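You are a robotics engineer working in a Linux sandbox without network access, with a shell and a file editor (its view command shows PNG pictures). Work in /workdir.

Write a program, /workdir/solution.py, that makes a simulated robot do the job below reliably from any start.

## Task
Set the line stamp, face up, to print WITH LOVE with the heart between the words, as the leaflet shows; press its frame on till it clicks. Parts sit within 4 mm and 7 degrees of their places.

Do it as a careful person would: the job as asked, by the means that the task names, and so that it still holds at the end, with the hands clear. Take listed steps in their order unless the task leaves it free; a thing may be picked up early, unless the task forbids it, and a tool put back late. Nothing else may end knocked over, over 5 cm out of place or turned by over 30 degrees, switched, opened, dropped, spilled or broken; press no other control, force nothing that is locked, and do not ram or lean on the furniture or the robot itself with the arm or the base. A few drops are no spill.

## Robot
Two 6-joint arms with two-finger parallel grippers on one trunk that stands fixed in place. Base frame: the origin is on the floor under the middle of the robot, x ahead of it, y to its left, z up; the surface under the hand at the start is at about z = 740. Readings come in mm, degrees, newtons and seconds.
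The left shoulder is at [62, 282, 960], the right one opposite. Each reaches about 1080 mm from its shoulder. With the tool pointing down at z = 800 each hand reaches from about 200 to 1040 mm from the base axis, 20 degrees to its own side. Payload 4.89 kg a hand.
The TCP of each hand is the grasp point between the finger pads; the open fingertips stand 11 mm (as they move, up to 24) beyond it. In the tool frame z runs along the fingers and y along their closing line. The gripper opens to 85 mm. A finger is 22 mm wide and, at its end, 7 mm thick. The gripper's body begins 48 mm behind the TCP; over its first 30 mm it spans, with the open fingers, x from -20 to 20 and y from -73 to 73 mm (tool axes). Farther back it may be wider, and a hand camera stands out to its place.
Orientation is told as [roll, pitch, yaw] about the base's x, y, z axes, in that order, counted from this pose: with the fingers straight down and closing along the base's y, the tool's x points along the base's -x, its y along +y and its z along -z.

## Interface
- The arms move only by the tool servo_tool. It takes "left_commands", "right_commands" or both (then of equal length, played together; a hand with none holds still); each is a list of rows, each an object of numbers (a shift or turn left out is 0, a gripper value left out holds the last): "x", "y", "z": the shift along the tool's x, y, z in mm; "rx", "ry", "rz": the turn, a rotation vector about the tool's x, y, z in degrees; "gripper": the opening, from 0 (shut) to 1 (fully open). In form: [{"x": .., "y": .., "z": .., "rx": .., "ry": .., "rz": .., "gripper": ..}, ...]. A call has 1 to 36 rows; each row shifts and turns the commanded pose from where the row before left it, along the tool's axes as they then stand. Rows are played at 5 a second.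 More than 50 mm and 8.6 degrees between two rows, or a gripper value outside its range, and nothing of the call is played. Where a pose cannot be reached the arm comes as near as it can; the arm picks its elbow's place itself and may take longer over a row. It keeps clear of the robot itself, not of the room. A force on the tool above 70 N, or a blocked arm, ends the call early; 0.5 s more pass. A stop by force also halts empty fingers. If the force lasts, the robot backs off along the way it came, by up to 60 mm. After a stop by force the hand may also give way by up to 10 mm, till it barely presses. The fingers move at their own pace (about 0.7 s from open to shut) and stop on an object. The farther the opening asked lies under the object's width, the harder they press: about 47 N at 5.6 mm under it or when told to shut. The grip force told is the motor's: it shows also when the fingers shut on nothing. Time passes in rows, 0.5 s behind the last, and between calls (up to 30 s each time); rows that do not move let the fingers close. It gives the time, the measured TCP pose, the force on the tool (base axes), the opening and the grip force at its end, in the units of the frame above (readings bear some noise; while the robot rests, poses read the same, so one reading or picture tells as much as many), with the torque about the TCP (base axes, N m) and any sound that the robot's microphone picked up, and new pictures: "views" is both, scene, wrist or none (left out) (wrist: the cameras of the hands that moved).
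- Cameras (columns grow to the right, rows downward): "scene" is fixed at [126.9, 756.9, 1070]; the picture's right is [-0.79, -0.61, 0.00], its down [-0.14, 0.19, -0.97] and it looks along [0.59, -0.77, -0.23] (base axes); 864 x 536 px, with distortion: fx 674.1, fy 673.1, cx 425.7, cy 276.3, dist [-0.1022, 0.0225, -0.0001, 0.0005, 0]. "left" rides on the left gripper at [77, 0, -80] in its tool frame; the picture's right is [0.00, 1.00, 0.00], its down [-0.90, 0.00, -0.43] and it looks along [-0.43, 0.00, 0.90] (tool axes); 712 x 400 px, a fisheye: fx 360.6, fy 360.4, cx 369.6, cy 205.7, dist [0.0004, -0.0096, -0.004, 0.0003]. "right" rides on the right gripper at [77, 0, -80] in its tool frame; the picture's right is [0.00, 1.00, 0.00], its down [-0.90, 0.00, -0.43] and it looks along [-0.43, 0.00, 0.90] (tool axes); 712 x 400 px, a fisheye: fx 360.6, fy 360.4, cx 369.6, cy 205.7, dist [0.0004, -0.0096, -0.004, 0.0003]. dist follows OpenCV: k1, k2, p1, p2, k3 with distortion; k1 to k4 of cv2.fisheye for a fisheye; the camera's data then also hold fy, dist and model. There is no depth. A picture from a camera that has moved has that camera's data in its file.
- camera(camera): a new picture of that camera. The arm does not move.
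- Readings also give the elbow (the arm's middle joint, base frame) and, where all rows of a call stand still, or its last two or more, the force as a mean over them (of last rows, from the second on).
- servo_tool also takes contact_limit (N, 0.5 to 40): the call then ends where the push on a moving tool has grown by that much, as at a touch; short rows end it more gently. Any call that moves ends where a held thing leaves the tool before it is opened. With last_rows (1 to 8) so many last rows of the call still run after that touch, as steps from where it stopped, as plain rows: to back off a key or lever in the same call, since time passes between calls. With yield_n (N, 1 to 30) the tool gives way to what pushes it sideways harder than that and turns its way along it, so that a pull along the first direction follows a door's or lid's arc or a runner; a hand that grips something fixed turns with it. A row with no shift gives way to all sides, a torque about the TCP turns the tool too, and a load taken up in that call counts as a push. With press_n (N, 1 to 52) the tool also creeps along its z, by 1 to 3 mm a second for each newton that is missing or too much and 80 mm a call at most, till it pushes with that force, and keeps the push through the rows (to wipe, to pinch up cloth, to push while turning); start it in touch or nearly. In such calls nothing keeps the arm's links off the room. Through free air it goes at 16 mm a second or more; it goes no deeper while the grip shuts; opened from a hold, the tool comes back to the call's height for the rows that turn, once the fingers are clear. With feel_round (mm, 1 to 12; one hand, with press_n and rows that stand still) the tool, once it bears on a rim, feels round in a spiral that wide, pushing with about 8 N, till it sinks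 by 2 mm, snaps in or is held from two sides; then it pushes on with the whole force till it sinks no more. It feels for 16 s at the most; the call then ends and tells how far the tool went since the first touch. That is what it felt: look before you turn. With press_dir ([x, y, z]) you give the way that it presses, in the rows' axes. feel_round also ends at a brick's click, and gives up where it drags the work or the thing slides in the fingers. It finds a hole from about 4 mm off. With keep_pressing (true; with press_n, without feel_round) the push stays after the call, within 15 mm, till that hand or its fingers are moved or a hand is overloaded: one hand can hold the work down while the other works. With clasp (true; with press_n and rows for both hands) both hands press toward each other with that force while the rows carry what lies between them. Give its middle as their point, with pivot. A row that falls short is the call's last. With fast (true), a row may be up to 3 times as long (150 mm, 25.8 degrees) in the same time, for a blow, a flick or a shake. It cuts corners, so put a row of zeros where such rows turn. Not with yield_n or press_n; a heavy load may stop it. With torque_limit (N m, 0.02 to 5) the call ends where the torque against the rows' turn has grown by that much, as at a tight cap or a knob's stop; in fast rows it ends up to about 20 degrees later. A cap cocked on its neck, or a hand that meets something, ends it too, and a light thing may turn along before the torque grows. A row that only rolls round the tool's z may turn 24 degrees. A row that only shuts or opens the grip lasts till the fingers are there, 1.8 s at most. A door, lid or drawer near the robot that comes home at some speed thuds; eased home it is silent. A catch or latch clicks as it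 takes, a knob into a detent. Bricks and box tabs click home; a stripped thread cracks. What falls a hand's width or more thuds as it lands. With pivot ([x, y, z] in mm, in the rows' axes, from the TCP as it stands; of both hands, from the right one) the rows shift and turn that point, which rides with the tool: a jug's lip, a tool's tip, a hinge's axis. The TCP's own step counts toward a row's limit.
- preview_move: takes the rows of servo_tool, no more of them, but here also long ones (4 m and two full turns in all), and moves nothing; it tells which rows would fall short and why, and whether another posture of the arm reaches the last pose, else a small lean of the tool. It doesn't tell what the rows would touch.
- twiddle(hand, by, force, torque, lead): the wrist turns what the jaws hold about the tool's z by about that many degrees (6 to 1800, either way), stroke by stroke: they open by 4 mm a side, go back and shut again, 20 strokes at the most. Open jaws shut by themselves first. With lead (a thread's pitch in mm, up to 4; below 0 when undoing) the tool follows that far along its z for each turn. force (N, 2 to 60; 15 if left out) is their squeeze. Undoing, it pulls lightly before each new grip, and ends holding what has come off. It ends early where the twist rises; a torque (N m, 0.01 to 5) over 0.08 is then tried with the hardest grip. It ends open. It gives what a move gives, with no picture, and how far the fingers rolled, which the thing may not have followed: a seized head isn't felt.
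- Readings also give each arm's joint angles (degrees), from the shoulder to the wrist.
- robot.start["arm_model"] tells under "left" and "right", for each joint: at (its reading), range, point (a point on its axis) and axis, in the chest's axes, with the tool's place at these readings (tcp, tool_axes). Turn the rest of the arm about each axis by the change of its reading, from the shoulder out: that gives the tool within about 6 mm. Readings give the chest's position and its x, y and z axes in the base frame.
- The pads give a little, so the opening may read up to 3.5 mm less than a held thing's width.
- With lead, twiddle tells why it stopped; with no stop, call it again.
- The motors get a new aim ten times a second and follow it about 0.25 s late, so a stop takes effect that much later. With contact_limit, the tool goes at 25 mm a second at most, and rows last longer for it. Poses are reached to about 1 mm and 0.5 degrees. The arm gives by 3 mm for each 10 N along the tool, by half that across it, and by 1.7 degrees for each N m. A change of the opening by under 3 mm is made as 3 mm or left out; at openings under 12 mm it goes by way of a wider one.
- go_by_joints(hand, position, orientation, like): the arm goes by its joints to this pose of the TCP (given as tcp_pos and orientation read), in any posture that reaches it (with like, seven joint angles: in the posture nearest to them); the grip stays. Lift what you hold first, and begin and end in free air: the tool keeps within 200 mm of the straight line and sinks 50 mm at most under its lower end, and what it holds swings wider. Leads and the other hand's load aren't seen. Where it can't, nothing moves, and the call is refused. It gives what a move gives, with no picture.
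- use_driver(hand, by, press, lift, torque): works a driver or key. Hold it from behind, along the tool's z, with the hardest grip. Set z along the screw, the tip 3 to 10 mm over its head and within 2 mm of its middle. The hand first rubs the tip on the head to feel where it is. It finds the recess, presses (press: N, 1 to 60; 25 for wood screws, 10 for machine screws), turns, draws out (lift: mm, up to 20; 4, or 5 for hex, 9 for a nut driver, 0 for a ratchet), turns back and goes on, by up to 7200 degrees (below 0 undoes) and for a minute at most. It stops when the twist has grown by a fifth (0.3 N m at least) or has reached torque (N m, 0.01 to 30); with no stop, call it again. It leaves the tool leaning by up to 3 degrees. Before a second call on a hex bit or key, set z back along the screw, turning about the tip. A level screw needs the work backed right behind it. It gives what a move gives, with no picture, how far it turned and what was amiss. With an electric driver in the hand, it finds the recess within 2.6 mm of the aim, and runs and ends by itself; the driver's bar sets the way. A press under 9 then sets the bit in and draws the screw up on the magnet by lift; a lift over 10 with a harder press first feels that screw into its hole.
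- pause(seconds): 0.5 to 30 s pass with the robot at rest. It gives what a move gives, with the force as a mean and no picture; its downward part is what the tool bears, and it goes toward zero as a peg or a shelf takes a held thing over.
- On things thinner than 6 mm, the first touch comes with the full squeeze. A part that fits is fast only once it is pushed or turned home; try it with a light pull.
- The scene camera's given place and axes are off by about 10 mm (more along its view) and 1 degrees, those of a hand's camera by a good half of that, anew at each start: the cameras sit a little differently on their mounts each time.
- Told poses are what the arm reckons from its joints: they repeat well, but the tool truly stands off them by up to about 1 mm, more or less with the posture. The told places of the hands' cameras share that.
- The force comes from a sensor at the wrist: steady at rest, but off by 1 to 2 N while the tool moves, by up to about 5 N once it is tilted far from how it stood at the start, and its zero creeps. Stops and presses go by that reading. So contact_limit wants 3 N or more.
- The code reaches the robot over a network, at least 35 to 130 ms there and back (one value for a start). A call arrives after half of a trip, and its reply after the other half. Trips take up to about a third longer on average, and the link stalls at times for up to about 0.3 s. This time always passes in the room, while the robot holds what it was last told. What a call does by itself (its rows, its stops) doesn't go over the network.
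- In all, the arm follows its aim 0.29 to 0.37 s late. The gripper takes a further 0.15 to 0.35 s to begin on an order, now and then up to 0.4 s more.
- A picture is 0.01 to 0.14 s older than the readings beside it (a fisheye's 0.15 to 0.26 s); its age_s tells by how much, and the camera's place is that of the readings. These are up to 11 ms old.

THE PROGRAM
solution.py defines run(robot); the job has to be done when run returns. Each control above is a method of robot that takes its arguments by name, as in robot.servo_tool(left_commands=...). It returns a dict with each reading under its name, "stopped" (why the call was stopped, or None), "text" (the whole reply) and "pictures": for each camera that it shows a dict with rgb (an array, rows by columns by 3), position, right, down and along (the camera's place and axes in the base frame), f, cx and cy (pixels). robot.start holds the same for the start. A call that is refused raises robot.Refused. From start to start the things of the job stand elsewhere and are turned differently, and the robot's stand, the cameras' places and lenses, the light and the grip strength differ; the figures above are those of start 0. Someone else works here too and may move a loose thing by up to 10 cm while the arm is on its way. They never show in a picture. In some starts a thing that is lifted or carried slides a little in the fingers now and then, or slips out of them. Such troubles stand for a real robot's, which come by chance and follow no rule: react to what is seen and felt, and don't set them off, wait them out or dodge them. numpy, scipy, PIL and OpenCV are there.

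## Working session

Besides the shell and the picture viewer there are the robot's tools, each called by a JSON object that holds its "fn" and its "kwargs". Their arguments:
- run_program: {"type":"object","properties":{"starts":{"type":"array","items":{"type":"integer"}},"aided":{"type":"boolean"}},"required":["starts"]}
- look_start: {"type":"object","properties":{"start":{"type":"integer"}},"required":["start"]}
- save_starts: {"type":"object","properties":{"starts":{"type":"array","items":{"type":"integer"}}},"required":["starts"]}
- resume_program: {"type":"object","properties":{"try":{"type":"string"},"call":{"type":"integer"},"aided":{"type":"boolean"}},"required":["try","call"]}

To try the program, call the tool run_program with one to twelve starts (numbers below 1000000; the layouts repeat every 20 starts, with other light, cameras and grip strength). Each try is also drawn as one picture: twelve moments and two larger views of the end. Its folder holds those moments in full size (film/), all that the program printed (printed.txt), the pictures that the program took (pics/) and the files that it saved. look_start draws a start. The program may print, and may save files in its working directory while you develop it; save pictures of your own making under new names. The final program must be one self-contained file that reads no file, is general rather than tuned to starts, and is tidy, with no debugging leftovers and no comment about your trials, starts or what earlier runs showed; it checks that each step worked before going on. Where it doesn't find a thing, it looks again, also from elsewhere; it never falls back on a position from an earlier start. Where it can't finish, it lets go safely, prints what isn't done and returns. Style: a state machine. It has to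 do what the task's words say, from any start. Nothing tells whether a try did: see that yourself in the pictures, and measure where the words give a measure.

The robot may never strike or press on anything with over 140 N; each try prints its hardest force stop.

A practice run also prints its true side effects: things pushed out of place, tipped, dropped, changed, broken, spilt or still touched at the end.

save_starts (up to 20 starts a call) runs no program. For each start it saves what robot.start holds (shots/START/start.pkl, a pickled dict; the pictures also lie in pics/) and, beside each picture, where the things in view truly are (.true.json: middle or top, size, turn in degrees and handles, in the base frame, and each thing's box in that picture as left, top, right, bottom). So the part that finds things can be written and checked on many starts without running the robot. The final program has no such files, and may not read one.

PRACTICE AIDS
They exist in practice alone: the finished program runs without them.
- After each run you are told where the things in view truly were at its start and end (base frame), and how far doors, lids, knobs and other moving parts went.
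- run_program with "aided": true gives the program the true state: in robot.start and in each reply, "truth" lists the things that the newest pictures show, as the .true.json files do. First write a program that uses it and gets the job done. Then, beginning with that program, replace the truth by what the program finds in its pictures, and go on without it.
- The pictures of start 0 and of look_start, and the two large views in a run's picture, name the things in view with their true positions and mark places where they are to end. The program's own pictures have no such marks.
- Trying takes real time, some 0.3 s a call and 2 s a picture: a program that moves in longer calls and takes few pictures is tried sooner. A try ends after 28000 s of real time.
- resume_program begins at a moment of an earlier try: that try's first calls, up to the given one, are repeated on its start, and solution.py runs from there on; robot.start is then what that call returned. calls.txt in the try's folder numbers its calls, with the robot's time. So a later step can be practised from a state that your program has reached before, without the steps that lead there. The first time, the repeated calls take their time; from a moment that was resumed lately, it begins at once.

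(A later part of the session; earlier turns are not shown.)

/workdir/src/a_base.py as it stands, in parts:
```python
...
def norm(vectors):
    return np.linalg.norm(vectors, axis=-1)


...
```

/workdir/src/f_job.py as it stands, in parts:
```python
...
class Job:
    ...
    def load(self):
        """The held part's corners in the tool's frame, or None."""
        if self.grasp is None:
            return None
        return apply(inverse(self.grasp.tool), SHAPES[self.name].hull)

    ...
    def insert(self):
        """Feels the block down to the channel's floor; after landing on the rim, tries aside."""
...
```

{"fn": "run_program", "kwargs": {"starts": [75,76,77,78,79]}}

```text
start 75: the program ran to its end; ended at 755 s after 452 calls; force stops 0; side effects: none; picture: runs/046_start75/film.png
truly, at the start (base frame, mm): stamp mount middle [574.0, -77.0, 752.0], turned 64.0 degrees; letter w type block middle [566.0, 281.0, 758.0], turned 59.0 degrees; letter i type block middle [610.0, 173.0, 758.0], turned 148.0 degrees; letter t type block middle [760.0, 283.0, 752.0], turned -110.0 degrees; letter h type block middle [737.0, 168.0, 752.0], turned 67.0 degrees; heart type block middle [544.0, 107.0, 752.0], turned -67.0 degrees; letter l type block middle [610.0, 232.0, 758.0], turned -176.0 degrees; letter o type block middle [452.0, 381.0, 752.0], turned 0.0 degrees; letter v type block middle [844.0, 232.0, 752.0], turned -74.0 degrees; letter e type block middle [619.0, 289.0, 758.0], turned 8.0 degrees; stamp frame middle [594.0, -331.0, 757.0], turned -66.0 degrees; type board middle [591.0, 258.0, 743.0], turned -91.0 degrees; line stamp leaflet middle [813.0, -92.0, 873.0], turned -88.0 degrees; frame rest middle [594.0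, -331.0, 746.0], turned -66.0 degrees
truly, at the end (base frame, mm): stamp mount middle [575.0, -70.0, 752.0], turned 63.0 degrees; letter w type block middle [605.0, -11.0, 767.0], turned 63.0 degrees; letter i type block middle [598.0, -26.0, 767.0], turned -117.0 degrees; letter t type block middle [591.0, -39.0, 767.0], turned 63.0 degrees; letter h type block middle [584.0, -54.0, 767.0], turned -117.0 degrees; heart type block middle [575.0, -71.0, 767.0], turned 63.0 degrees; letter l type block middle [568.0, -86.0, 767.0], turned 63.0 degrees; letter o type block middle [560.0, -101.0, 767.0], turned 63.0 degrees; letter v type block middle [552.0, -117.0, 767.0], turned 63.0 degrees; letter e type block middle [545.0, -131.0, 767.0], turned 63.0 degrees; stamp frame middle [575.0, -70.0, 763.0], turned -117.0 degrees; front panel middle [533.0, -758.0, 779.0], turned 90.0 degrees; end wall middle [625.0, -727.0, 783.0], turned -90.0 degrees; pen divider middle [625.0, -771.0, 779.0], turned -90.0 degrees; panel rack middle [588.0, -837.0, 746.0], turned -90.0 degrees; frame rest middle [594.0, -331.0, 746.0], turned -66.0 degrees
The stamp is set and its frame has clicked on.

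start 76: the program ran to its end; ended at 678 s after 407 calls; force stops 0; side effects: none; picture: runs/046_start76/film.png
truly, at the start (base frame, mm): stamp mount middle [727.0, -133.0, 752.0], turned 17.0 degrees; letter w type block middle [735.0, 91.0, 758.0], turned 7.0 degrees; letter i type block middle [583.0, 140.0, 752.0], turned 33.0 degrees; letter t type block middle [915.0, 87.0, 752.0], turned 58.0 degrees; letter h type block middle [792.0, 278.0, 749.0], turned 121.0 degrees; heart type block middle [791.0, -244.0, 752.0], turned 117.0 degrees; letter l type block middle [731.0, 206.0, 758.0], turned 77.0 degrees; letter o type block middle [624.0, 239.0, 755.0], turned 114.0 degrees; letter v type block middle [1012.0, 156.0, 752.0], turned 23.0 degrees; letter e type block middle [801.0, 179.0, 758.0], turned -102.0 degrees; stamp frame middle [737.0, -486.0, 757.0], turned -61.0 degrees; frame rest middle [737.0, -486.0, 746.0], turned -61.0 degrees; type board middle [745.0, 147.0, 743.0], turned -90.0 degrees; line stamp leaflet middle [986.0, -198.0, 873.0], turned -90.0 degrees
truly, at the end (base frame, mm): stamp mount middle [738.0, -130.0, 752.0], turned 17.0 degrees; letter w type block middle [801.0, -110.0, 767.0], turned 17.0 degrees; letter i type block middle [785.0, -115.0, 767.0], turned 17.0 degrees; letter t type block middle [771.0, -119.0, 767.0], turned 17.0 degrees; letter h type block middle [755.0, -124.0, 767.0], turned -163.0 degrees; heart type block middle [737.0, -130.0, 767.0], turned 17.0 degrees; letter l type block middle [721.0, -135.0, 767.0], turned 17.0 degrees; letter o type block middle [705.0, -140.0, 767.0], turned -163.0 degrees; letter v type block middle [688.0, -145.0, 767.0],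 turned 17.0 degrees; letter e type block middle [672.0, -150.0, 767.0], turned 17.0 degrees; stamp frame middle [738.0, -130.0, 763.0], turned 17.0 degrees; frame rest middle [737.0, -486.0, 746.0], turned -61.0 degrees; front panel middle [683.0, -858.0, 779.0], turned 90.0 degrees
The stamp is set and its frame has clicked on.

start 77: the program ran to its end; ended at 611 s after 385 calls; force stops 0; side effects: none; picture: runs/046_start77/film.png
truly, at the start (base frame, mm): stamp mount middle [719.0, -79.0, 752.0], turned -93.0 degrees; letter w type block middle [691.0, 172.0, 758.0], turned -171.0 degrees; letter i type block middle [715.0, 54.0, 752.0], turned -47.0 degrees; letter t type block middle [837.0, 235.0, 752.0], turned -16.0 degrees; letter h type block middle [839.0, 159.0, 752.0], turned 80.0 degrees; heart type block middle [817.0, 48.0, 752.0], turned 16.0 degrees; letter l type block middle [733.0, 209.0, 758.0], turned -91.0 degrees; letter o type block middle [612.0, 95.0, 758.0], turned 80.0 degrees; letter v type block middle [796.0, -156.0, 752.0], turned -49.0 degrees; letter e type block middle [641.0, 255.0, 758.0], turned -2.0 degrees; stamp frame middle [703.0, -447.0, 757.0], turned -94.0 degrees; type board middle [693.0, 199.0, 743.0], turned -91.0 degrees; frame rest middle [703.0, -447.0, 746.0], turned -94.0 degrees
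truly, at the end (base frame, mm): stamp mount middle [720.0, -71.0, 752.0], turned -94.0 degrees; letter w type block middle [724.0, -5.0, 767.0], turned 86.0 degrees; letter i type block middle [723.0, -22.0, 767.0], turned 86.0 degrees; letter t type block middle [722.0, -36.0, 767.0], turned 86.0 degrees; letter h type block middle [721.0, -53.0, 767.0], turned 86.0 degrees; heart type block middle [720.0, -72.0, 767.0], turned 86.0 degrees; letter l type block middle [719.0, -89.0, 767.0], turned 86.0 degrees; letter o type block middle [718.0, -105.0, 767.0], turned -94.0 degrees; letter v type block middle [717.0, -123.0, 767.0], turned 86.0 degrees; letter e type block middle [716.0, -140.0, 767.0], turned 86.0 degrees; stamp frame middle [720.0, -71.0, 763.0], turned 86.0 degrees; front panel middle [633.0, -808.0, 779.0], turned 90.0 degrees; end wall middle [725.0, -777.0, 783.0], turned -90.0 degrees; frame rest middle [703.0, -447.0, 746.0], turned -94.0 degrees; pen divider middle [725.0, -821.0, 779.0], turned -90.0 degrees
The stamp is set and its frame has clicked on.

start 78: the program ran to its end; ended at 718 s after 465 calls; force stops 0; side effects: none; picture: runs/046_start78/film.png
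truly, at the start (base frame, mm): stamp mount middle [637.0, 9.0, 752.0], turned 142.0 degrees; letter w type block middle [615.0, 322.0, 758.0], turned 135.0 degrees; letter i type block middle [617.0, 433.0, 752.0], turned 167.0 degrees; letter t type block middle [458.0, 50.0, 752.0], turned -93.0 degrees; letter h type block middle [581.0, 144.0, 752.0], turned 79.0 degrees; heart type block middle [521.0, 107.0, 752.0], turned 103.0 degrees; letter l type block middle [596.0, 279.0, 758.0], turned 51.0 degrees; letter o type block middle [652.0, 144.0, 752.0], turned -138.0 degrees; letter v type block middle [441.0, 443.0, 752.0], turned 91.0 degrees; letter e type block middle [609.0, 367.0, 758.0], turned -90.0 degrees; stamp frame middle [636.0, -286.0, 757.0], turned -94.0 degrees; line stamp leaflet middle [862.0, -27.0, 873.0], turned -91.0 degrees; frame rest middle [636.0, -286.0, 746.0], turned -94.0 degrees; type board middle [609.0, 299.0, 743.0], turned -90.0 degrees
truly, at the end (base frame, mm): stamp mount middle [643.0, 4.0, 752.0], turned 142.0 degrees; letter w type block middle [695.0, -37.0, 767.0], turned -38.0 degrees; letter i type block middle [681.0, -26.0, 767.0], turned 142.0 degrees; letter t type block middle [671.0, -18.0, 767.0], turned -38.0 degrees; letter h type block middle [657.0, -7.0, 767.0], turned -38.0 degrees; heart type block middle [642.0, 5.0, 767.0], turned -38.0 degrees; letter l type block middle [629.0, 15.0, 767.0], turned -38.0 degrees; letter o type block middle [616.0, 25.0, 767.0], turned 142.0 degrees; letter v type block middle [602.0, 37.0, 767.0], turned -38.0 degrees; letter e type block middle [588.0, 47.0, 767.0], turned -38.0 degrees; stamp frame middle [643.0, 4.0, 763.0], turned -38.0 degrees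; front panel middle [533.0, -708.0, 779.0], turned 90.0 degrees; end wall middle [625.0, -677.0, 783.0], turned -90.0 degrees; pen divider middle [625.0, -721.0, 779.0], turned -90.0 degrees; panel rack middle [588.0, -787.0, 746.0], turned -90.0 degrees; type board middle [609.0, 299.0, 743.0], turned -90.0 degrees
The stamp is set and its frame has clicked on.

start 79: the program ran to its end; ended at 497 s after 344 calls; force stops 0; side effects: none; picture: runs/046_start79/film.png
truly, at the start (base frame, mm): stamp mount middle [599.0, -80.0, 752.0], turned 14.0 degrees; letter w type block middle [585.0, 195.0, 758.0], turned -164.0 degrees; letter i type block middle [481.0, 68.0, 752.0], turned 80.0 degrees; letter t type block middle [508.0, 35.0, 752.0], turned 79.0 degrees; letter h type block middle [697.0, 62.0, 752.0], turned 159.0 degrees; heart type block middle [759.0, 334.0, 752.0], turned 53.0 degrees; letter l type block middle [612.0, 150.0, 758.0], turned 92.0 degrees; letter o type block middle [603.0, -5.0, 752.0], turned 170.0 degrees; letter v type block middle [554.0, 309.0, 758.0], turned -172.0 degrees; letter e type block middle [595.0, 260.0, 758.0], turned -28.0 degrees; stamp frame middle [593.0, -416.0, 757.0], turned -99.0 degrees; type board middle [610.0, 218.0, 743.0], turned -88.0 degrees; line stamp leaflet middle [852.0, -90.0, 873.0], turned -89.0 degrees; frame rest middle [593.0, -416.0, 746.0], turned -99.0 degrees
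truly, at the end (base frame, mm): stamp mount middle [606.0, -78.0, 752.0], turned 14.0 degrees; letter w type block middle [670.0, -61.0, 767.0], turned 14.0 degrees; letter i type block middle [653.0, -65.0, 767.0], turned 14.0 degrees; letter t type block middle [640.0, -69.0, 767.0], turned 14.0 degrees; letter h type block middle [623.0, -73.0, 767.0], turned -166.0 degrees; heart type block middle [605.0, -78.0, 767.0], turned 14.0 degrees; letter l type block middle [588.0, -82.0, 767.0], turned 14.0 degrees; letter o type block middle [573.0, -86.0, 767.0], turned -166.0 degrees; letter v type block middle [555.0, -90.0, 767.0], turned 14.0 degrees; letter e type block middle [539.0, -95.0, 767.0], turned 14.0 degrees; stamp frame middle [606.0, -78.0, 763.0], turned 14.0 degrees; front panel middle [533.0, -808.0, 779.0], turned 90.0 degrees; end wall middle [625.0, -777.0, 783.0], turned -90.0 degrees; frame rest middle [593.0, -416.0, 746.0], turned -99.0 degrees; pen divider middle [625.0, -821.0, 779.0], turned -90.0 degrees; panel rack middle [588.0, -887.0, 746.0], turned -90.0 degrees
The stamp is set and its frame has clicked on.
```

View /workdir/runs/045_start74/film.png

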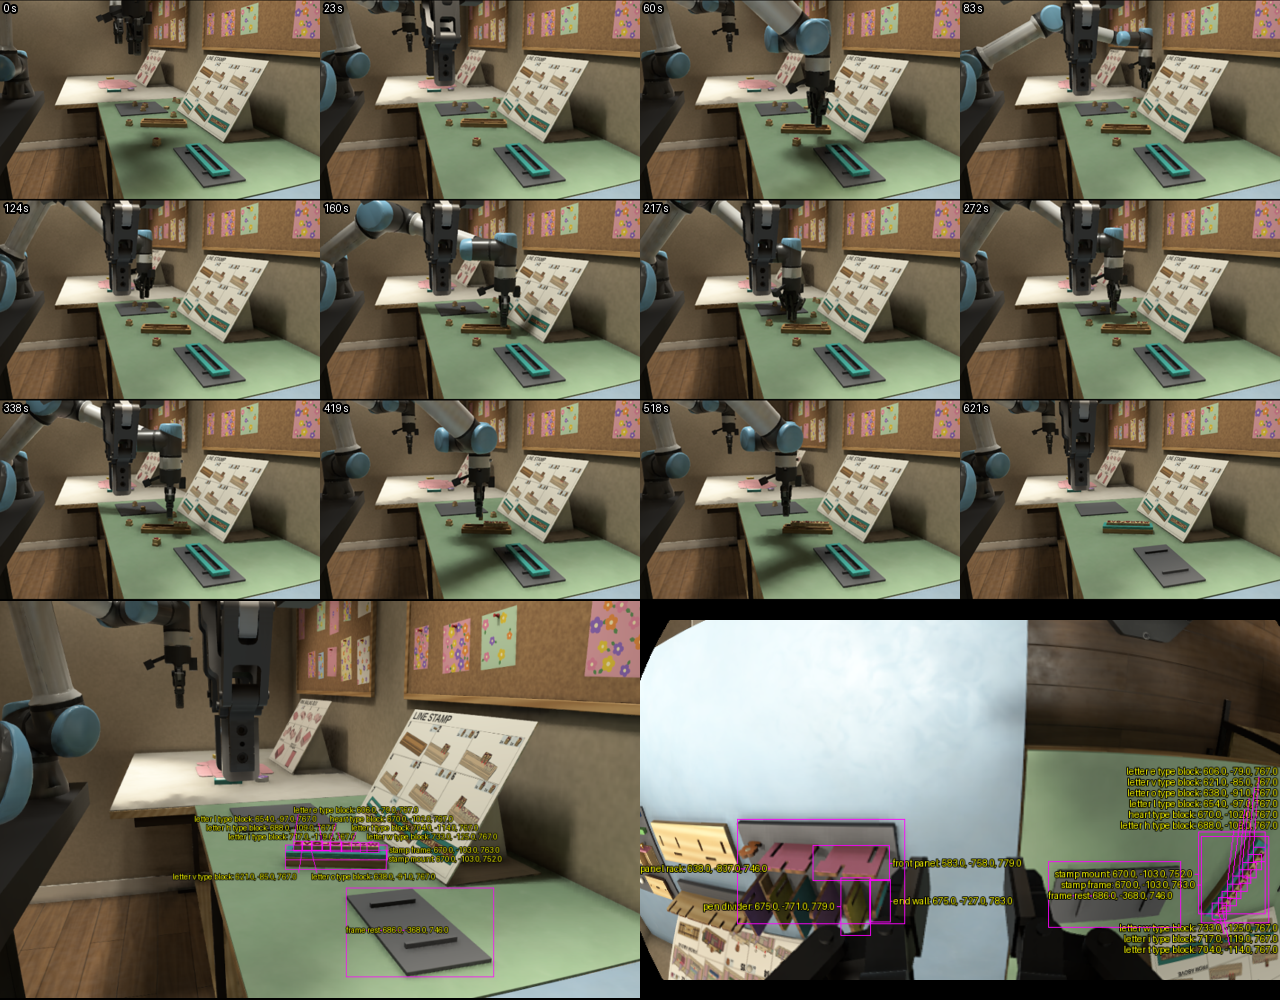

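```bash
cd /workdir; cat > w/pattern.py <<'E'
import json,glob,numpy as np,os,sys
def seq(run):
    fs=sorted([f for f in glob.glob(run+'/pics/*.json') if '/000_' not in f],key=lambda f:int(os.path.basename(f).split('_')[0]))
    calls=[l.split() for l in open(run+'/calls.txt') if l[0].isdigit()]
    cams=[i for i,c in enumerate(calls) if c[-1]=='camera']
    assert len(cams)==len(fs),(len(cams),len(fs))
    out=[];last=-1
    for f,i in zip(fs,cams):
        d=json.load(open(f)); p,r,dn,a=(np.array(d[k]) for k in('position','right','down','along'))
        z=0.903*a-0.43*dn; z/=np.linalg.norm(z); x=np.cross(r,z); tcp=p-77*x+80*z
        out.append((f[:-4]+'png',i-last-1,tcp,float(calls[i][1]),'left' in os.path.basename(f))); last=i
    return out
if __name__=='__main__':
    for run in sys.argv[1:]:
        S=seq(run); print(run.split('/')[-1],len(S))
        print(' '.join(f"{k}:{n}/{t[2]-740:.0f}"+('' if l else 'r') for k,(f,n,t,_,l) in enumerate(S) if k>=8))
E
python w/pattern.py runs/046_start79 runs/045_start74
python - <<'E'
import sys; sys.path.insert(0,'w')
from pattern import *
for k,(f,n,t,T,l) in enumerate(seq('runs/045_start74')[:24]): print(k,T,'L' if l else 'R',t.round())
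E
```

```text
046_start79 70
8:2/74r 9:2/87r 10:2/87r 11:2/87r 12:2/87r 13:2/87r 14:2/86r 15:2/87r 16:2/88r 17:2/78r 18:5/84r 19:2/82r 20:3/65r 21:12/86r 22:2/71r 23:5/83r 24:2/82r 25:3/65r 26:12/85r 27:2/71r 28:5/84r 29:2/82r 30:3/66r 31:9/86r 32:2/70r 33:5/84r 34:2/83r 35:3/65r 36:12/85r 37:3/70 38:5/84 39:2/82 40:3/66 41:8/86 42:2/77 43:5/84 44:2/82 45:3/65 46:9/87 47:2/71 48:5/85 49:2/84 50:3/67 51:12/87 52:3/78r 53:5/84r 54:2/84r 55:3/65r 56:12/86r 57:2/77r 58:5/83r 59:2/80r 60:3/65r 61:8/84r 62:2/138r 63:2/126r 64:2/73r 65:5/71r 66:2/72r 67:3/64r 68:7/77r 69:8/73r
045_start74 83
8:2/86r 9:2/85r 10:2/86r 11:2/86r 12:3/97 13:2/99 14:2/96 15:2/99 16:2/98 17:2/80 18:2/77 19:5/84 20:2/82 21:2/151 22:1/151 23:2/83 24:3/66 25:12/86 26:2/54 27:5/77 28:7/99 29:2/71 30:5/85 31:2/83 32:3/66 33:2/81 34:2/83 35:3/65 36:10/91 37:2/73 38:5/85 39:7/99 40:2/71 41:5/84 42:2/82 43:3/66 44:12/86 45:2/72 46:5/84 47:2/81 48:3/66 49:8/86 50:3/70r 51:5/83r 52:2/82r 53:3/65r 54:12/86r 55:2/77r 56:5/83r 57:2/84r 58:3/65r 59:12/86r 60:2/71r 61:5/84r 62:2/83r 63:3/66r 64:12/86r 65:2/72r 66:5/83r 67:2/83r 68:3/66r 69:12/86r 70:2/75r 71:5/84r 72:2/83r 73:3/67r 74:9/86r 75:2/136r 76:2/124r 77:2/70r 78:5/71r 79:2/74r 80:3/65r 81:9/79r 82:9/66r
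0 7.9 L [ 521.  359. 1061.]
1 11.1 L [ 741.  359. 1059.]
2 16.0 L [ 740.  139. 1061.]
3 19.1 L [ 521.  101. 1060.]
4 26.0 R [ 520. -360. 1060.]
5 29.1 R [ 739. -361. 1060.]
6 32.4 R [ 740. -140. 1061.]
7 35.5 R [ 520.  -99. 1059.]
8 55.8 R [700. 182. 826.]
9 61.1 R [ 659. -212.  825.]
10 66.7 R [709. 178. 826.]
11 71.6 R [657. 225. 826.]
12 83.5 L [921. 345. 837.]
13 87.4 L [924. 299. 839.]
14 93.2 L [602.   2. 836.]
15 98.0 L [808.  63. 839.]
16 102.2 L [823. 203. 838.]
17 113.0 L [770. 218. 820.]
18 125.5 L [668. 239. 817.]
19 133.3 L [670. 239. 824.]
20 138.5 L [737. -54. 822.]
21 143.1 L [687. -35. 891.]
22 144.7 L [687. -35. 891.]
23 147.9 L [ 723. -123.  823.]
```

```bash
cd /workdir; python - <<'E'
import numpy as np
# end states of starts 70-79 as printed: mount (x,y,yaw), nine blocks (x,y,yaw), frame (x,y,yaw)
R={70:"721,-142,88 724,-76,88 723,-93,88 723,-107,88 722,-124,-92 721,-143,88 720,-160,88 720,-176,-92 719,-194,88 718,-211,88 721,-142,-92",
71:"611,-55,123 647,-111,-57 638,-97,123 630,-85,-57 621,-71,-57 611,-55,-57 602,-41,-57 592,-27,-57 583,-12,-57 574,3,-57 611,-55,-57",
72:"753,-31,-179 820,-30,1 803,-30,1 789,-31,1 772,-31,-179 753,-31,1 736,-31,1 719,-32,1 701,-32,1 684,-33,1 753,-31,1",
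73:"711,-207,24 772,-180,24 756,-187,24 743,-192,24 728,-199,24 710,-207,24 695,-214,24 680,-221,24 663,-228,24 648,-235,24 711,-207,24",
74:"670,-103,-20 733,-125,-20 717,-119,-20 704,-114,-20 688,-109,160 670,-102,-20 654,-97,-20 638,-91,160 621,-85,-20 606,-79,-20 670,-103,-20",
75:"575,-70,63 605,-11,63 598,-26,-117 591,-39,63 584,-54,-117 575,-71,63 568,-86,63 560,-101,63 552,-117,63 545,-131,63 575,-70,-117",
76:"738,-130,17 801,-110,17 785,-115,17 771,-119,17 755,-124,-163 737,-130,17 721,-135,17 705,-140,-163 688,-145,17 672,-150,17 738,-130,17",
77:"720,-71,-94 724,-5,86 723,-22,86 722,-36,86 721,-53,86 720,-72,86 719,-89,86 718,-105,-94 717,-123,86 716,-140,86 720,-71,86",
78:"643,4,142 695,-37,-38 681,-26,142 671,-18,-38 657,-7,-38 642,5,-38 629,15,-38 616,25,142 602,37,-38 588,47,-38 643,4,-38",
79:"606,-78,14 670,-61,14 653,-65,14 640,-69,14 623,-73,-166 605,-78,14 588,-82,14 573,-86,-166 555,-90,14 539,-95,14 606,-78,14"}
w=np.array([22,12,16,18,20,14,19,17,15.]); nominal=w.sum()/2-np.cumsum(w)+w/2
for s,t in R.items():
    a=np.array([p.split(',') for p in t.split()],float); m,b,f=a[0],a[1:10],a[10]
    u=np.radians(b[0,2]); ex=np.array([np.cos(u),np.sin(u)])
    d=np.linalg.norm(b[:,:2]-(m[:2]+nominal[:,None]*ex),axis=1)
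    per=np.array([360,180,360,180,360,360,180,360,360]); ang=abs((b[:,2]-b[0,2]+per/2)%per-per/2)
    print(s,'blocks off %.1f mm %.0f deg'%(d.max(),max(ang.max(),abs((b[0,2]-m[2]+90)%180-90))),'frame off %.1f mm %.0f deg'%(np.linalg.norm(f[:2]-m[:2]),abs((f[2]-m[2]+90)%180-90)))
E
```

```text
70 blocks off 1.0 mm 0 deg frame off 0.0 mm 0 deg
71 blocks off 1.9 mm 0 deg frame off 0.0 mm 0 deg
72 blocks off 1.6 mm 0 deg frame off 0.0 mm 0 deg
73 blocks off 1.3 mm 0 deg frame off 0.0 mm 0 deg
74 blocks off 1.8 mm 0 deg frame off 0.0 mm 0 deg
75 blocks off 1.5 mm 0 deg frame off 0.0 mm 0 deg
76 blocks off 1.0 mm 0 deg frame off 0.0 mm 0 deg
77 blocks off 1.1 mm 0 deg frame off 0.0 mm 0 deg
78 blocks off 1.1 mm 0 deg frame off 0.0 mm 0 deg
79 blocks off 1.3 mm 0 deg frame off 0.0 mm 0 deg
```

```bash
cd /workdir; python w/pattern.py runs/045_start70 runs/045_start71 runs/045_start72 runs/045_start73 runs/046_start75 runs/046_start76 runs/046_start77 runs/046_start78
```

```text
045_start70 82
8:2/86r 9:2/86r 10:2/85r 11:2/85r 12:2/84r 13:2/75r 14:2/85r 15:2/85r 16:3/88 17:2/76 18:2/78 19:5/84 20:2/84 21:3/66 22:12/86 23:2/70 24:5/84 25:7/90 26:2/72 27:5/84 28:2/84 29:3/66 30:10/87 31:2/70 32:5/84 33:2/85 34:3/66 35:9/87 36:2/62 37:5/75 38:7/90 39:2/78 40:2/57 41:5/80 42:7/90 43:2/71 44:5/84 45:2/83 46:3/65 47:12/86 48:2/71 49:5/85 50:2/82 51:3/67 52:11/87 53:2/78 54:5/85 55:2/83 56:3/66 57:12/86 58:2/71 59:5/84 60:2/85 61:3/66 62:12/87 63:2/73 64:5/84 65:2/82 66:3/66 67:12/87 68:3/76r 69:5/83r 70:2/82r 71:1/82r 72:2/85r 73:3/69r 74:8/89r 75:2/136r 76:2/71r 77:5/71r 78:2/74r 79:3/65r 80:5/78r 81:8/71r
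045_start71 69
8:2/97r 9:2/95r 10:2/96r 11:2/96r 12:2/97r 13:2/80r 14:2/97r 15:2/80r 16:2/96r 17:2/77r 18:5/84r 19:2/84r 20:3/66r 21:8/86r 22:3/70 23:5/85 24:2/84 25:3/66 26:8/87 27:2/72 28:5/85 29:2/83 30:3/66 31:12/87 32:2/72 33:5/84 34:2/83 35:3/65 36:8/86 37:3/70r 38:5/84r 39:2/81r 40:3/68r 41:12/89r 42:2/76r 43:5/83r 44:2/83r 45:3/64r 46:12/85r 47:2/71r 48:5/84r 49:2/82r 50:3/65r 51:12/85r 52:3/70 53:5/84 54:2/84 55:3/65 56:12/86 57:2/76 58:5/84 59:2/83 60:3/66 61:10/85 62:2/149 63:3/72r 64:5/71r 65:2/73r 66:3/63r 67:7/77r 68:7/75r
045_start72 78
8:2/87r 9:2/75r 10:2/88r 11:2/88r 12:2/87r 13:2/88r 14:2/87r 15:2/88r 16:2/88r 17:3/79 18:5/84 19:2/85 20:3/66 21:12/87 22:2/73 23:5/84 24:2/84 25:3/67 26:12/87 27:3/70r 28:5/84r 29:5/88r 30:2/72r 31:5/84r 32:7/88r 33:2/71r 34:5/83r 35:2/84r 36:3/65r 37:12/86r 38:3/71 39:5/84 40:2/82 41:3/69 42:12/90 43:2/71 44:5/85 45:2/83 46:3/66 47:9/87 48:2/77 49:5/84 50:2/84 51:3/67 52:12/87 53:2/72 54:5/84 55:2/82 56:3/66 57:12/87 58:2/72 59:5/84 60:2/85 61:3/67 62:12/88 63:2/78 64:5/85 65:2/84 66:3/67 67:10/87 68:2/143 69:2/131 70:3/71r 71:5/71r 72:2/73r 73:1/73r 74:2/74r 75:3/65r 76:5/78r 77:9/64r
045_start73 88
8:2/85r 9:2/86r 10:2/87r 11:2/85r 12:2/75r 13:2/85r 14:2/86r 15:2/75r 16:2/75r 17:3/84 18:3/76r 19:5/84r 20:2/84r 21:3/66r 22:11/86r 23:3/69 24:5/83 25:7/90 26:3/70r 27:5/84r 28:2/83r 29:3/66r 30:12/86r 31:3/75 32:5/88 33:7/90 34:3/70r 35:5/84r 36:2/83r 37:3/67r 38:12/86r 39:2/70r 40:5/84r 41:2/83r 42:3/67r 43:12/85r 44:2/78r 45:5/84r 46:2/82r 47:3/65r 48:12/86r 49:2/76r 50:5/83r 51:2/84r 52:3/66r 53:11/86r 54:2/71r 55:5/83r 56:2/82r 57:3/65r 58:8/85r 59:3/70 60:5/84 61:2/86 62:3/67 63:12/87 64:2/77 65:5/84 66:5/90 67:2/319 68:2/320 69:2/322 70:2/321 71:3/320r 72:2/319r 73:2/319r 74:2/321r 75:2/85r 76:2/71r 77:5/83r 78:2/80r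 79:3/65r 80:8/85r 81:2/136r 82:2/73r 83:5/72r 84:2/75r 85:3/65r 86:5/78r 87:8/73r
046_start75 97
8:2/100r 9:2/100r 10:2/100r 11:2/101r 12:2/101r 13:2/90r 14:2/100r 15:2/101r 16:2/85r 17:2/76r 18:5/84r 19:2/82r 20:3/66r 21:12/86r 22:2/77r 23:5/84r 24:2/83r 25:3/67r 26:12/86r 27:3/71 28:5/84 29:2/83 30:3/66 31:12/86 32:2/71 33:5/84 34:2/82 35:3/66 36:8/86 37:2/72 38:5/84 39:2/82 40:3/66 41:12/86 42:3/76r 43:5/83r 44:5/101r 45:3/321 46:2/321 47:2/322 48:2/320 49:3/320r 50:2/319r 51:2/320r 52:2/319r 53:2/102r 54:2/77r 55:5/84r 56:5/100r 57:3/320 58:2/320 59:2/321 60:2/320 61:3/321r 62:2/319r 63:2/320r 64:2/320r 65:2/101r 66:2/79r 67:2/45r 68:5/75r 69:7/101r 70:2/71r 71:5/84r 72:2/83r 73:3/67r 74:8/87r 75:2/69r 76:5/83r 77:2/83r 78:3/66r 79:12/85r 80:3/71 81:5/84 82:2/84 83:3/66 84:12/86 85:2/79 86:5/84 87:2/83 88:3/67 89:8/86 90:2/150 91:2/72 92:5/72 93:2/74 94:3/64 95:8/77 96:7/76
046_start76 81
8:2/99r 9:2/100r 10:2/101r 11:2/101r 12:2/100r 13:2/84r 14:3/81 15:2/84 16:2/84 17:2/71 18:2/96 19:2/77 20:5/84 21:2/82 22:3/66 23:8/87 24:2/72 25:5/84 26:2/83 27:3/67 28:9/86 29:2/69 30:5/81 31:7/84 32:2/71 33:5/84 34:2/83 35:3/66 36:12/87 37:2/61 38:5/79 39:7/83 40:2/71 41:5/84 42:2/84 43:3/67 44:12/87 45:3/70r 46:5/83r 47:2/82r 48:3/66r 49:12/85r 50:3/77 51:5/84 52:2/85 53:3/66 54:12/86 55:2/71 56:5/86 57:2/80 58:3/66 59:8/84 60:2/68 61:5/84 62:7/84 63:2/71 64:5/84 65:2/84 66:3/66 67:12/86 68:2/77 69:5/83 70:2/83 71:3/65 72:10/85 73:2/135 74:2/122 75:3/71r 76:5/71r 77:2/72r 78:3/64r 79:10/78r 80:8/70r
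046_start77 81
8:2/92r 9:2/93r 10:2/93r 11:2/77r 12:2/94r 13:2/94r 14:2/78r 15:2/94r 16:2/93r 17:2/76r 18:5/84r 19:2/84r 20:3/66r 21:12/86r 22:2/71r 23:5/83r 24:2/83r 25:3/67r 26:9/87r 27:3/71 28:5/84 29:2/85 30:3/66 31:12/87 32:2/71 33:5/85 34:2/85 35:3/68 36:10/87 37:2/71 38:5/84 39:2/83 40:3/67 41:11/87 42:2/78 43:5/84 44:2/82 45:3/65 46:4/66 47:12/86 48:2/76 49:5/84 50:2/84 51:3/67 52:8/86 53:3/70r 54:2/93r 55:3/321 56:2/321 57:2/321 58:2/320 59:3/320r 60:2/320r 61:2/320r 62:2/320r 63:2/94r 64:2/71r 65:5/83r 66:2/83r 67:3/65r 68:12/86r 69:2/76r 70:5/84r 71:2/83r 72:3/68r 73:9/86r 74:2/144r 75:2/73r 76:5/71r 77:2/75r 78:3/64r 79:10/77r 80:8/71r
046_start78 104
8:2/94r 9:2/94r 10:2/93r 11:2/93r 12:2/94r 13:2/93r 14:2/93r 15:2/77r 16:2/93r 17:3/77 18:5/84 19:2/82 20:3/68 21:12/89 22:2/72 23:5/85 24:5/102 25:2/322 26:2/320 27:2/321 28:2/320 29:3/320r 30:2/320r 31:2/320r 32:2/320r 33:2/94r 34:2/81r 35:2/58r 36:5/76r 37:7/94r 38:2/70r 39:5/84r 40:2/84r 41:3/67r 42:10/86r 43:2/70r 44:5/84r 45:2/83r 46:3/66r 47:10/87r 48:2/71r 49:5/84r 50:2/82r 51:3/65r 52:11/86r 53:2/71r 54:5/84r 55:2/82r 56:3/65r 57:9/85r 58:2/77r 59:5/84r 60:2/83r 61:3/66r 62:12/86r 63:2/71r 64:5/84r 65:2/83r 66:1/83r 67:2/85r 68:3/68r 69:12/89r 70:3/72 71:5/84 72:2/84 73:1/84 74:2/86 75:3/70 76:9/89 77:2/77 78:5/84 79:2/83 80:3/66 81:10/87 82:2/153 83:2/72 84:5/72 85:2/74 86:1/74 87:2/75 88:1/75 89:7/320 90:2/320 91:2/321 92:2/321 93:3/320r 94:2/319r 95:2/321r 96:2/321r 97:2/144r 98:2/64r 99:5/73r 100:2/74r 101:3/65r 102:6/79r 103:7/76r
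```

```bash
cd /workdir; python - <<'E'
import sys; sys.path.insert(0,'w')
from pattern import *
import cv2
rows=[]
for run,ks in [('045_start72',(28,29,30)),('045_start73',(65,66,75)),('046_start75',(43,44,53)),('046_start75',(55,56,65)),('046_start78',(23,24,33)),('046_start78',(86,88,98))]:
    S=seq('runs/'+run); r=[]
    for k in ks:
        im=cv2.resize(cv2.imread(S[k][0]),None,fx=0.62,fy=0.62,interpolation=cv2.INTER_AREA)
        cv2.putText(im,f'{run[-2:]} #{k}',(5,20),0,0.6,(0,255,255),2); r.append(im)
    rows.append(np.hstack(r))
cv2.imwrite('w/a.png',np.vstack(rows))
E
cmp solution.py runs/046_start79/solution.py && cmp solution.py runs/045_start70/solution.py && echo "solution.py is the tested file"; grep -n "^import\|^from\|print(\|open(\|truth\|pickle" solution.py; grep -n -i "start [0-9]\|trial\|earlier run\|debug\|TODO" solution.py
```

```text
solution.py is the tested file
9:import contextlib
10:import functools
11:import itertools
12:from collections import Counter, namedtuple
14:import cv2
15:import numpy as np
16:from scipy.spatial.transform import Rotation
1450:            print(f"Not done ({reason}). Still to be set: {', '.join([*left, 'frame'])}.")
1940:        print("The stamp is set and its frame has clicked on.")
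```

View /workdir/w/a.png

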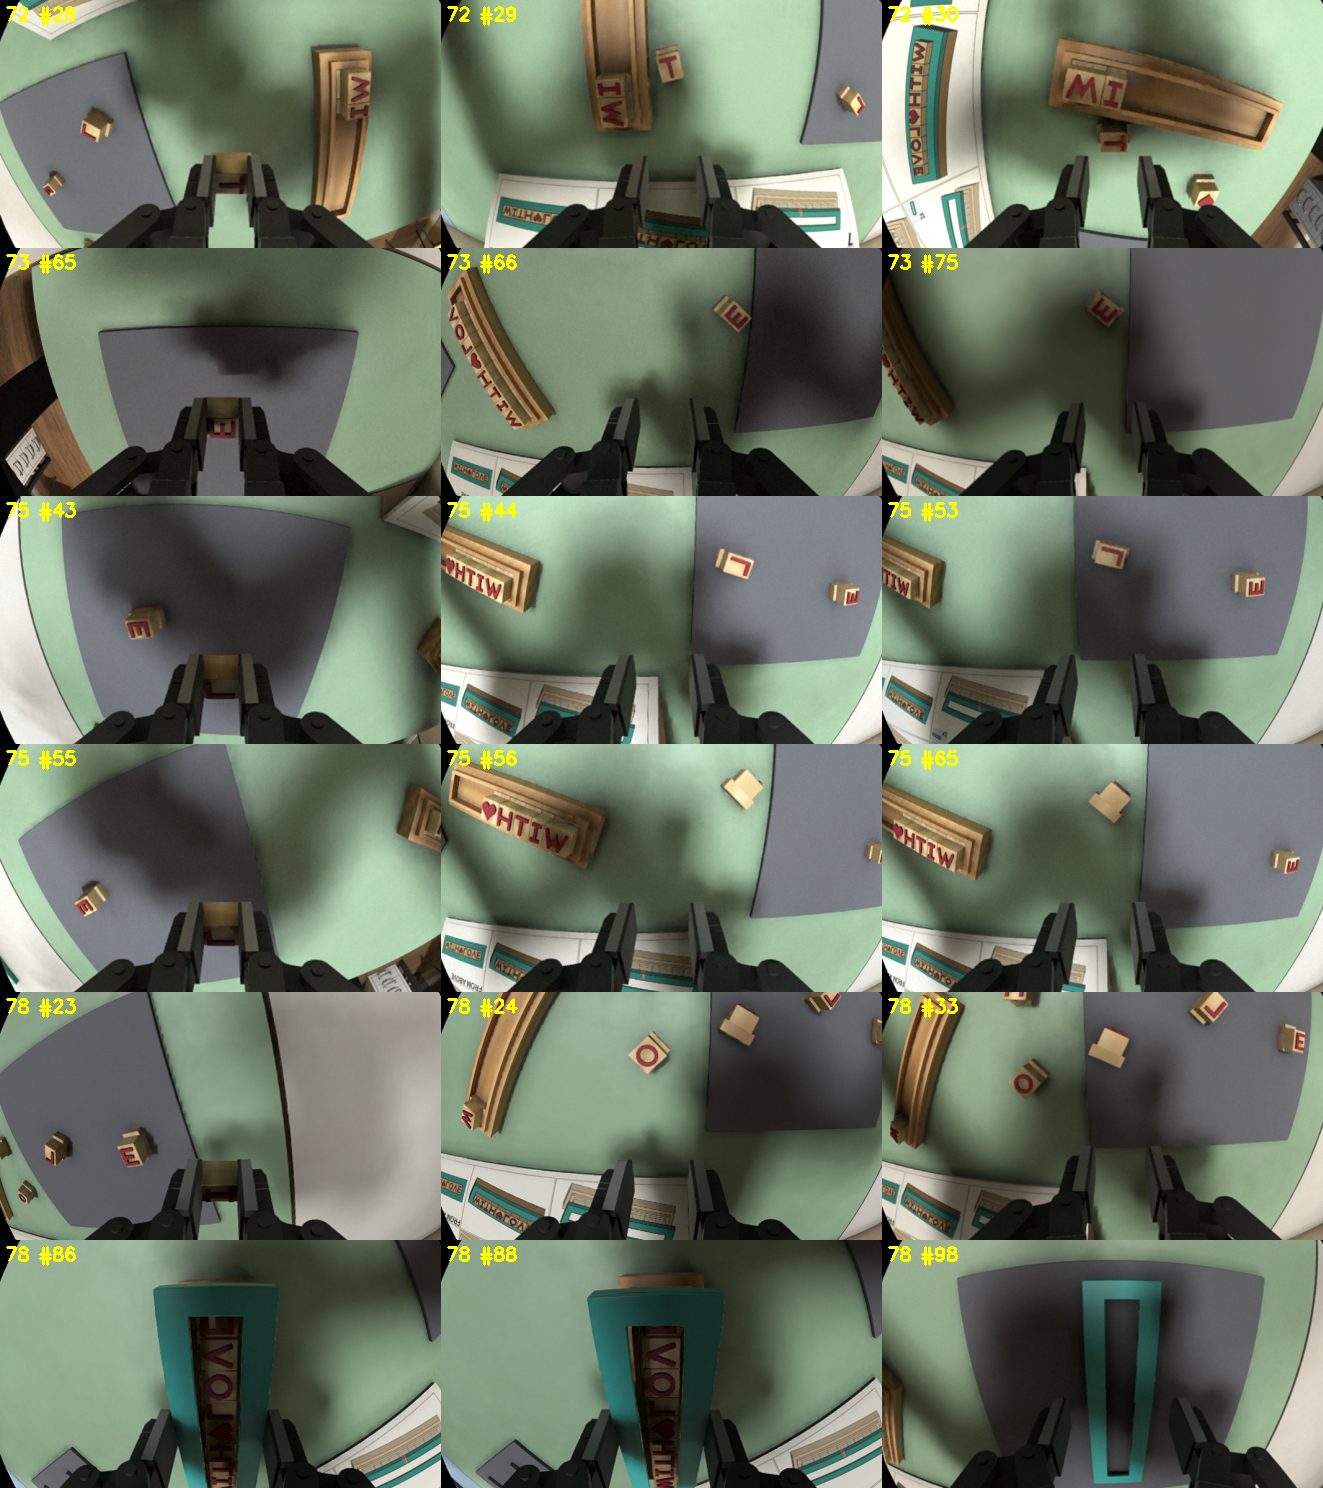

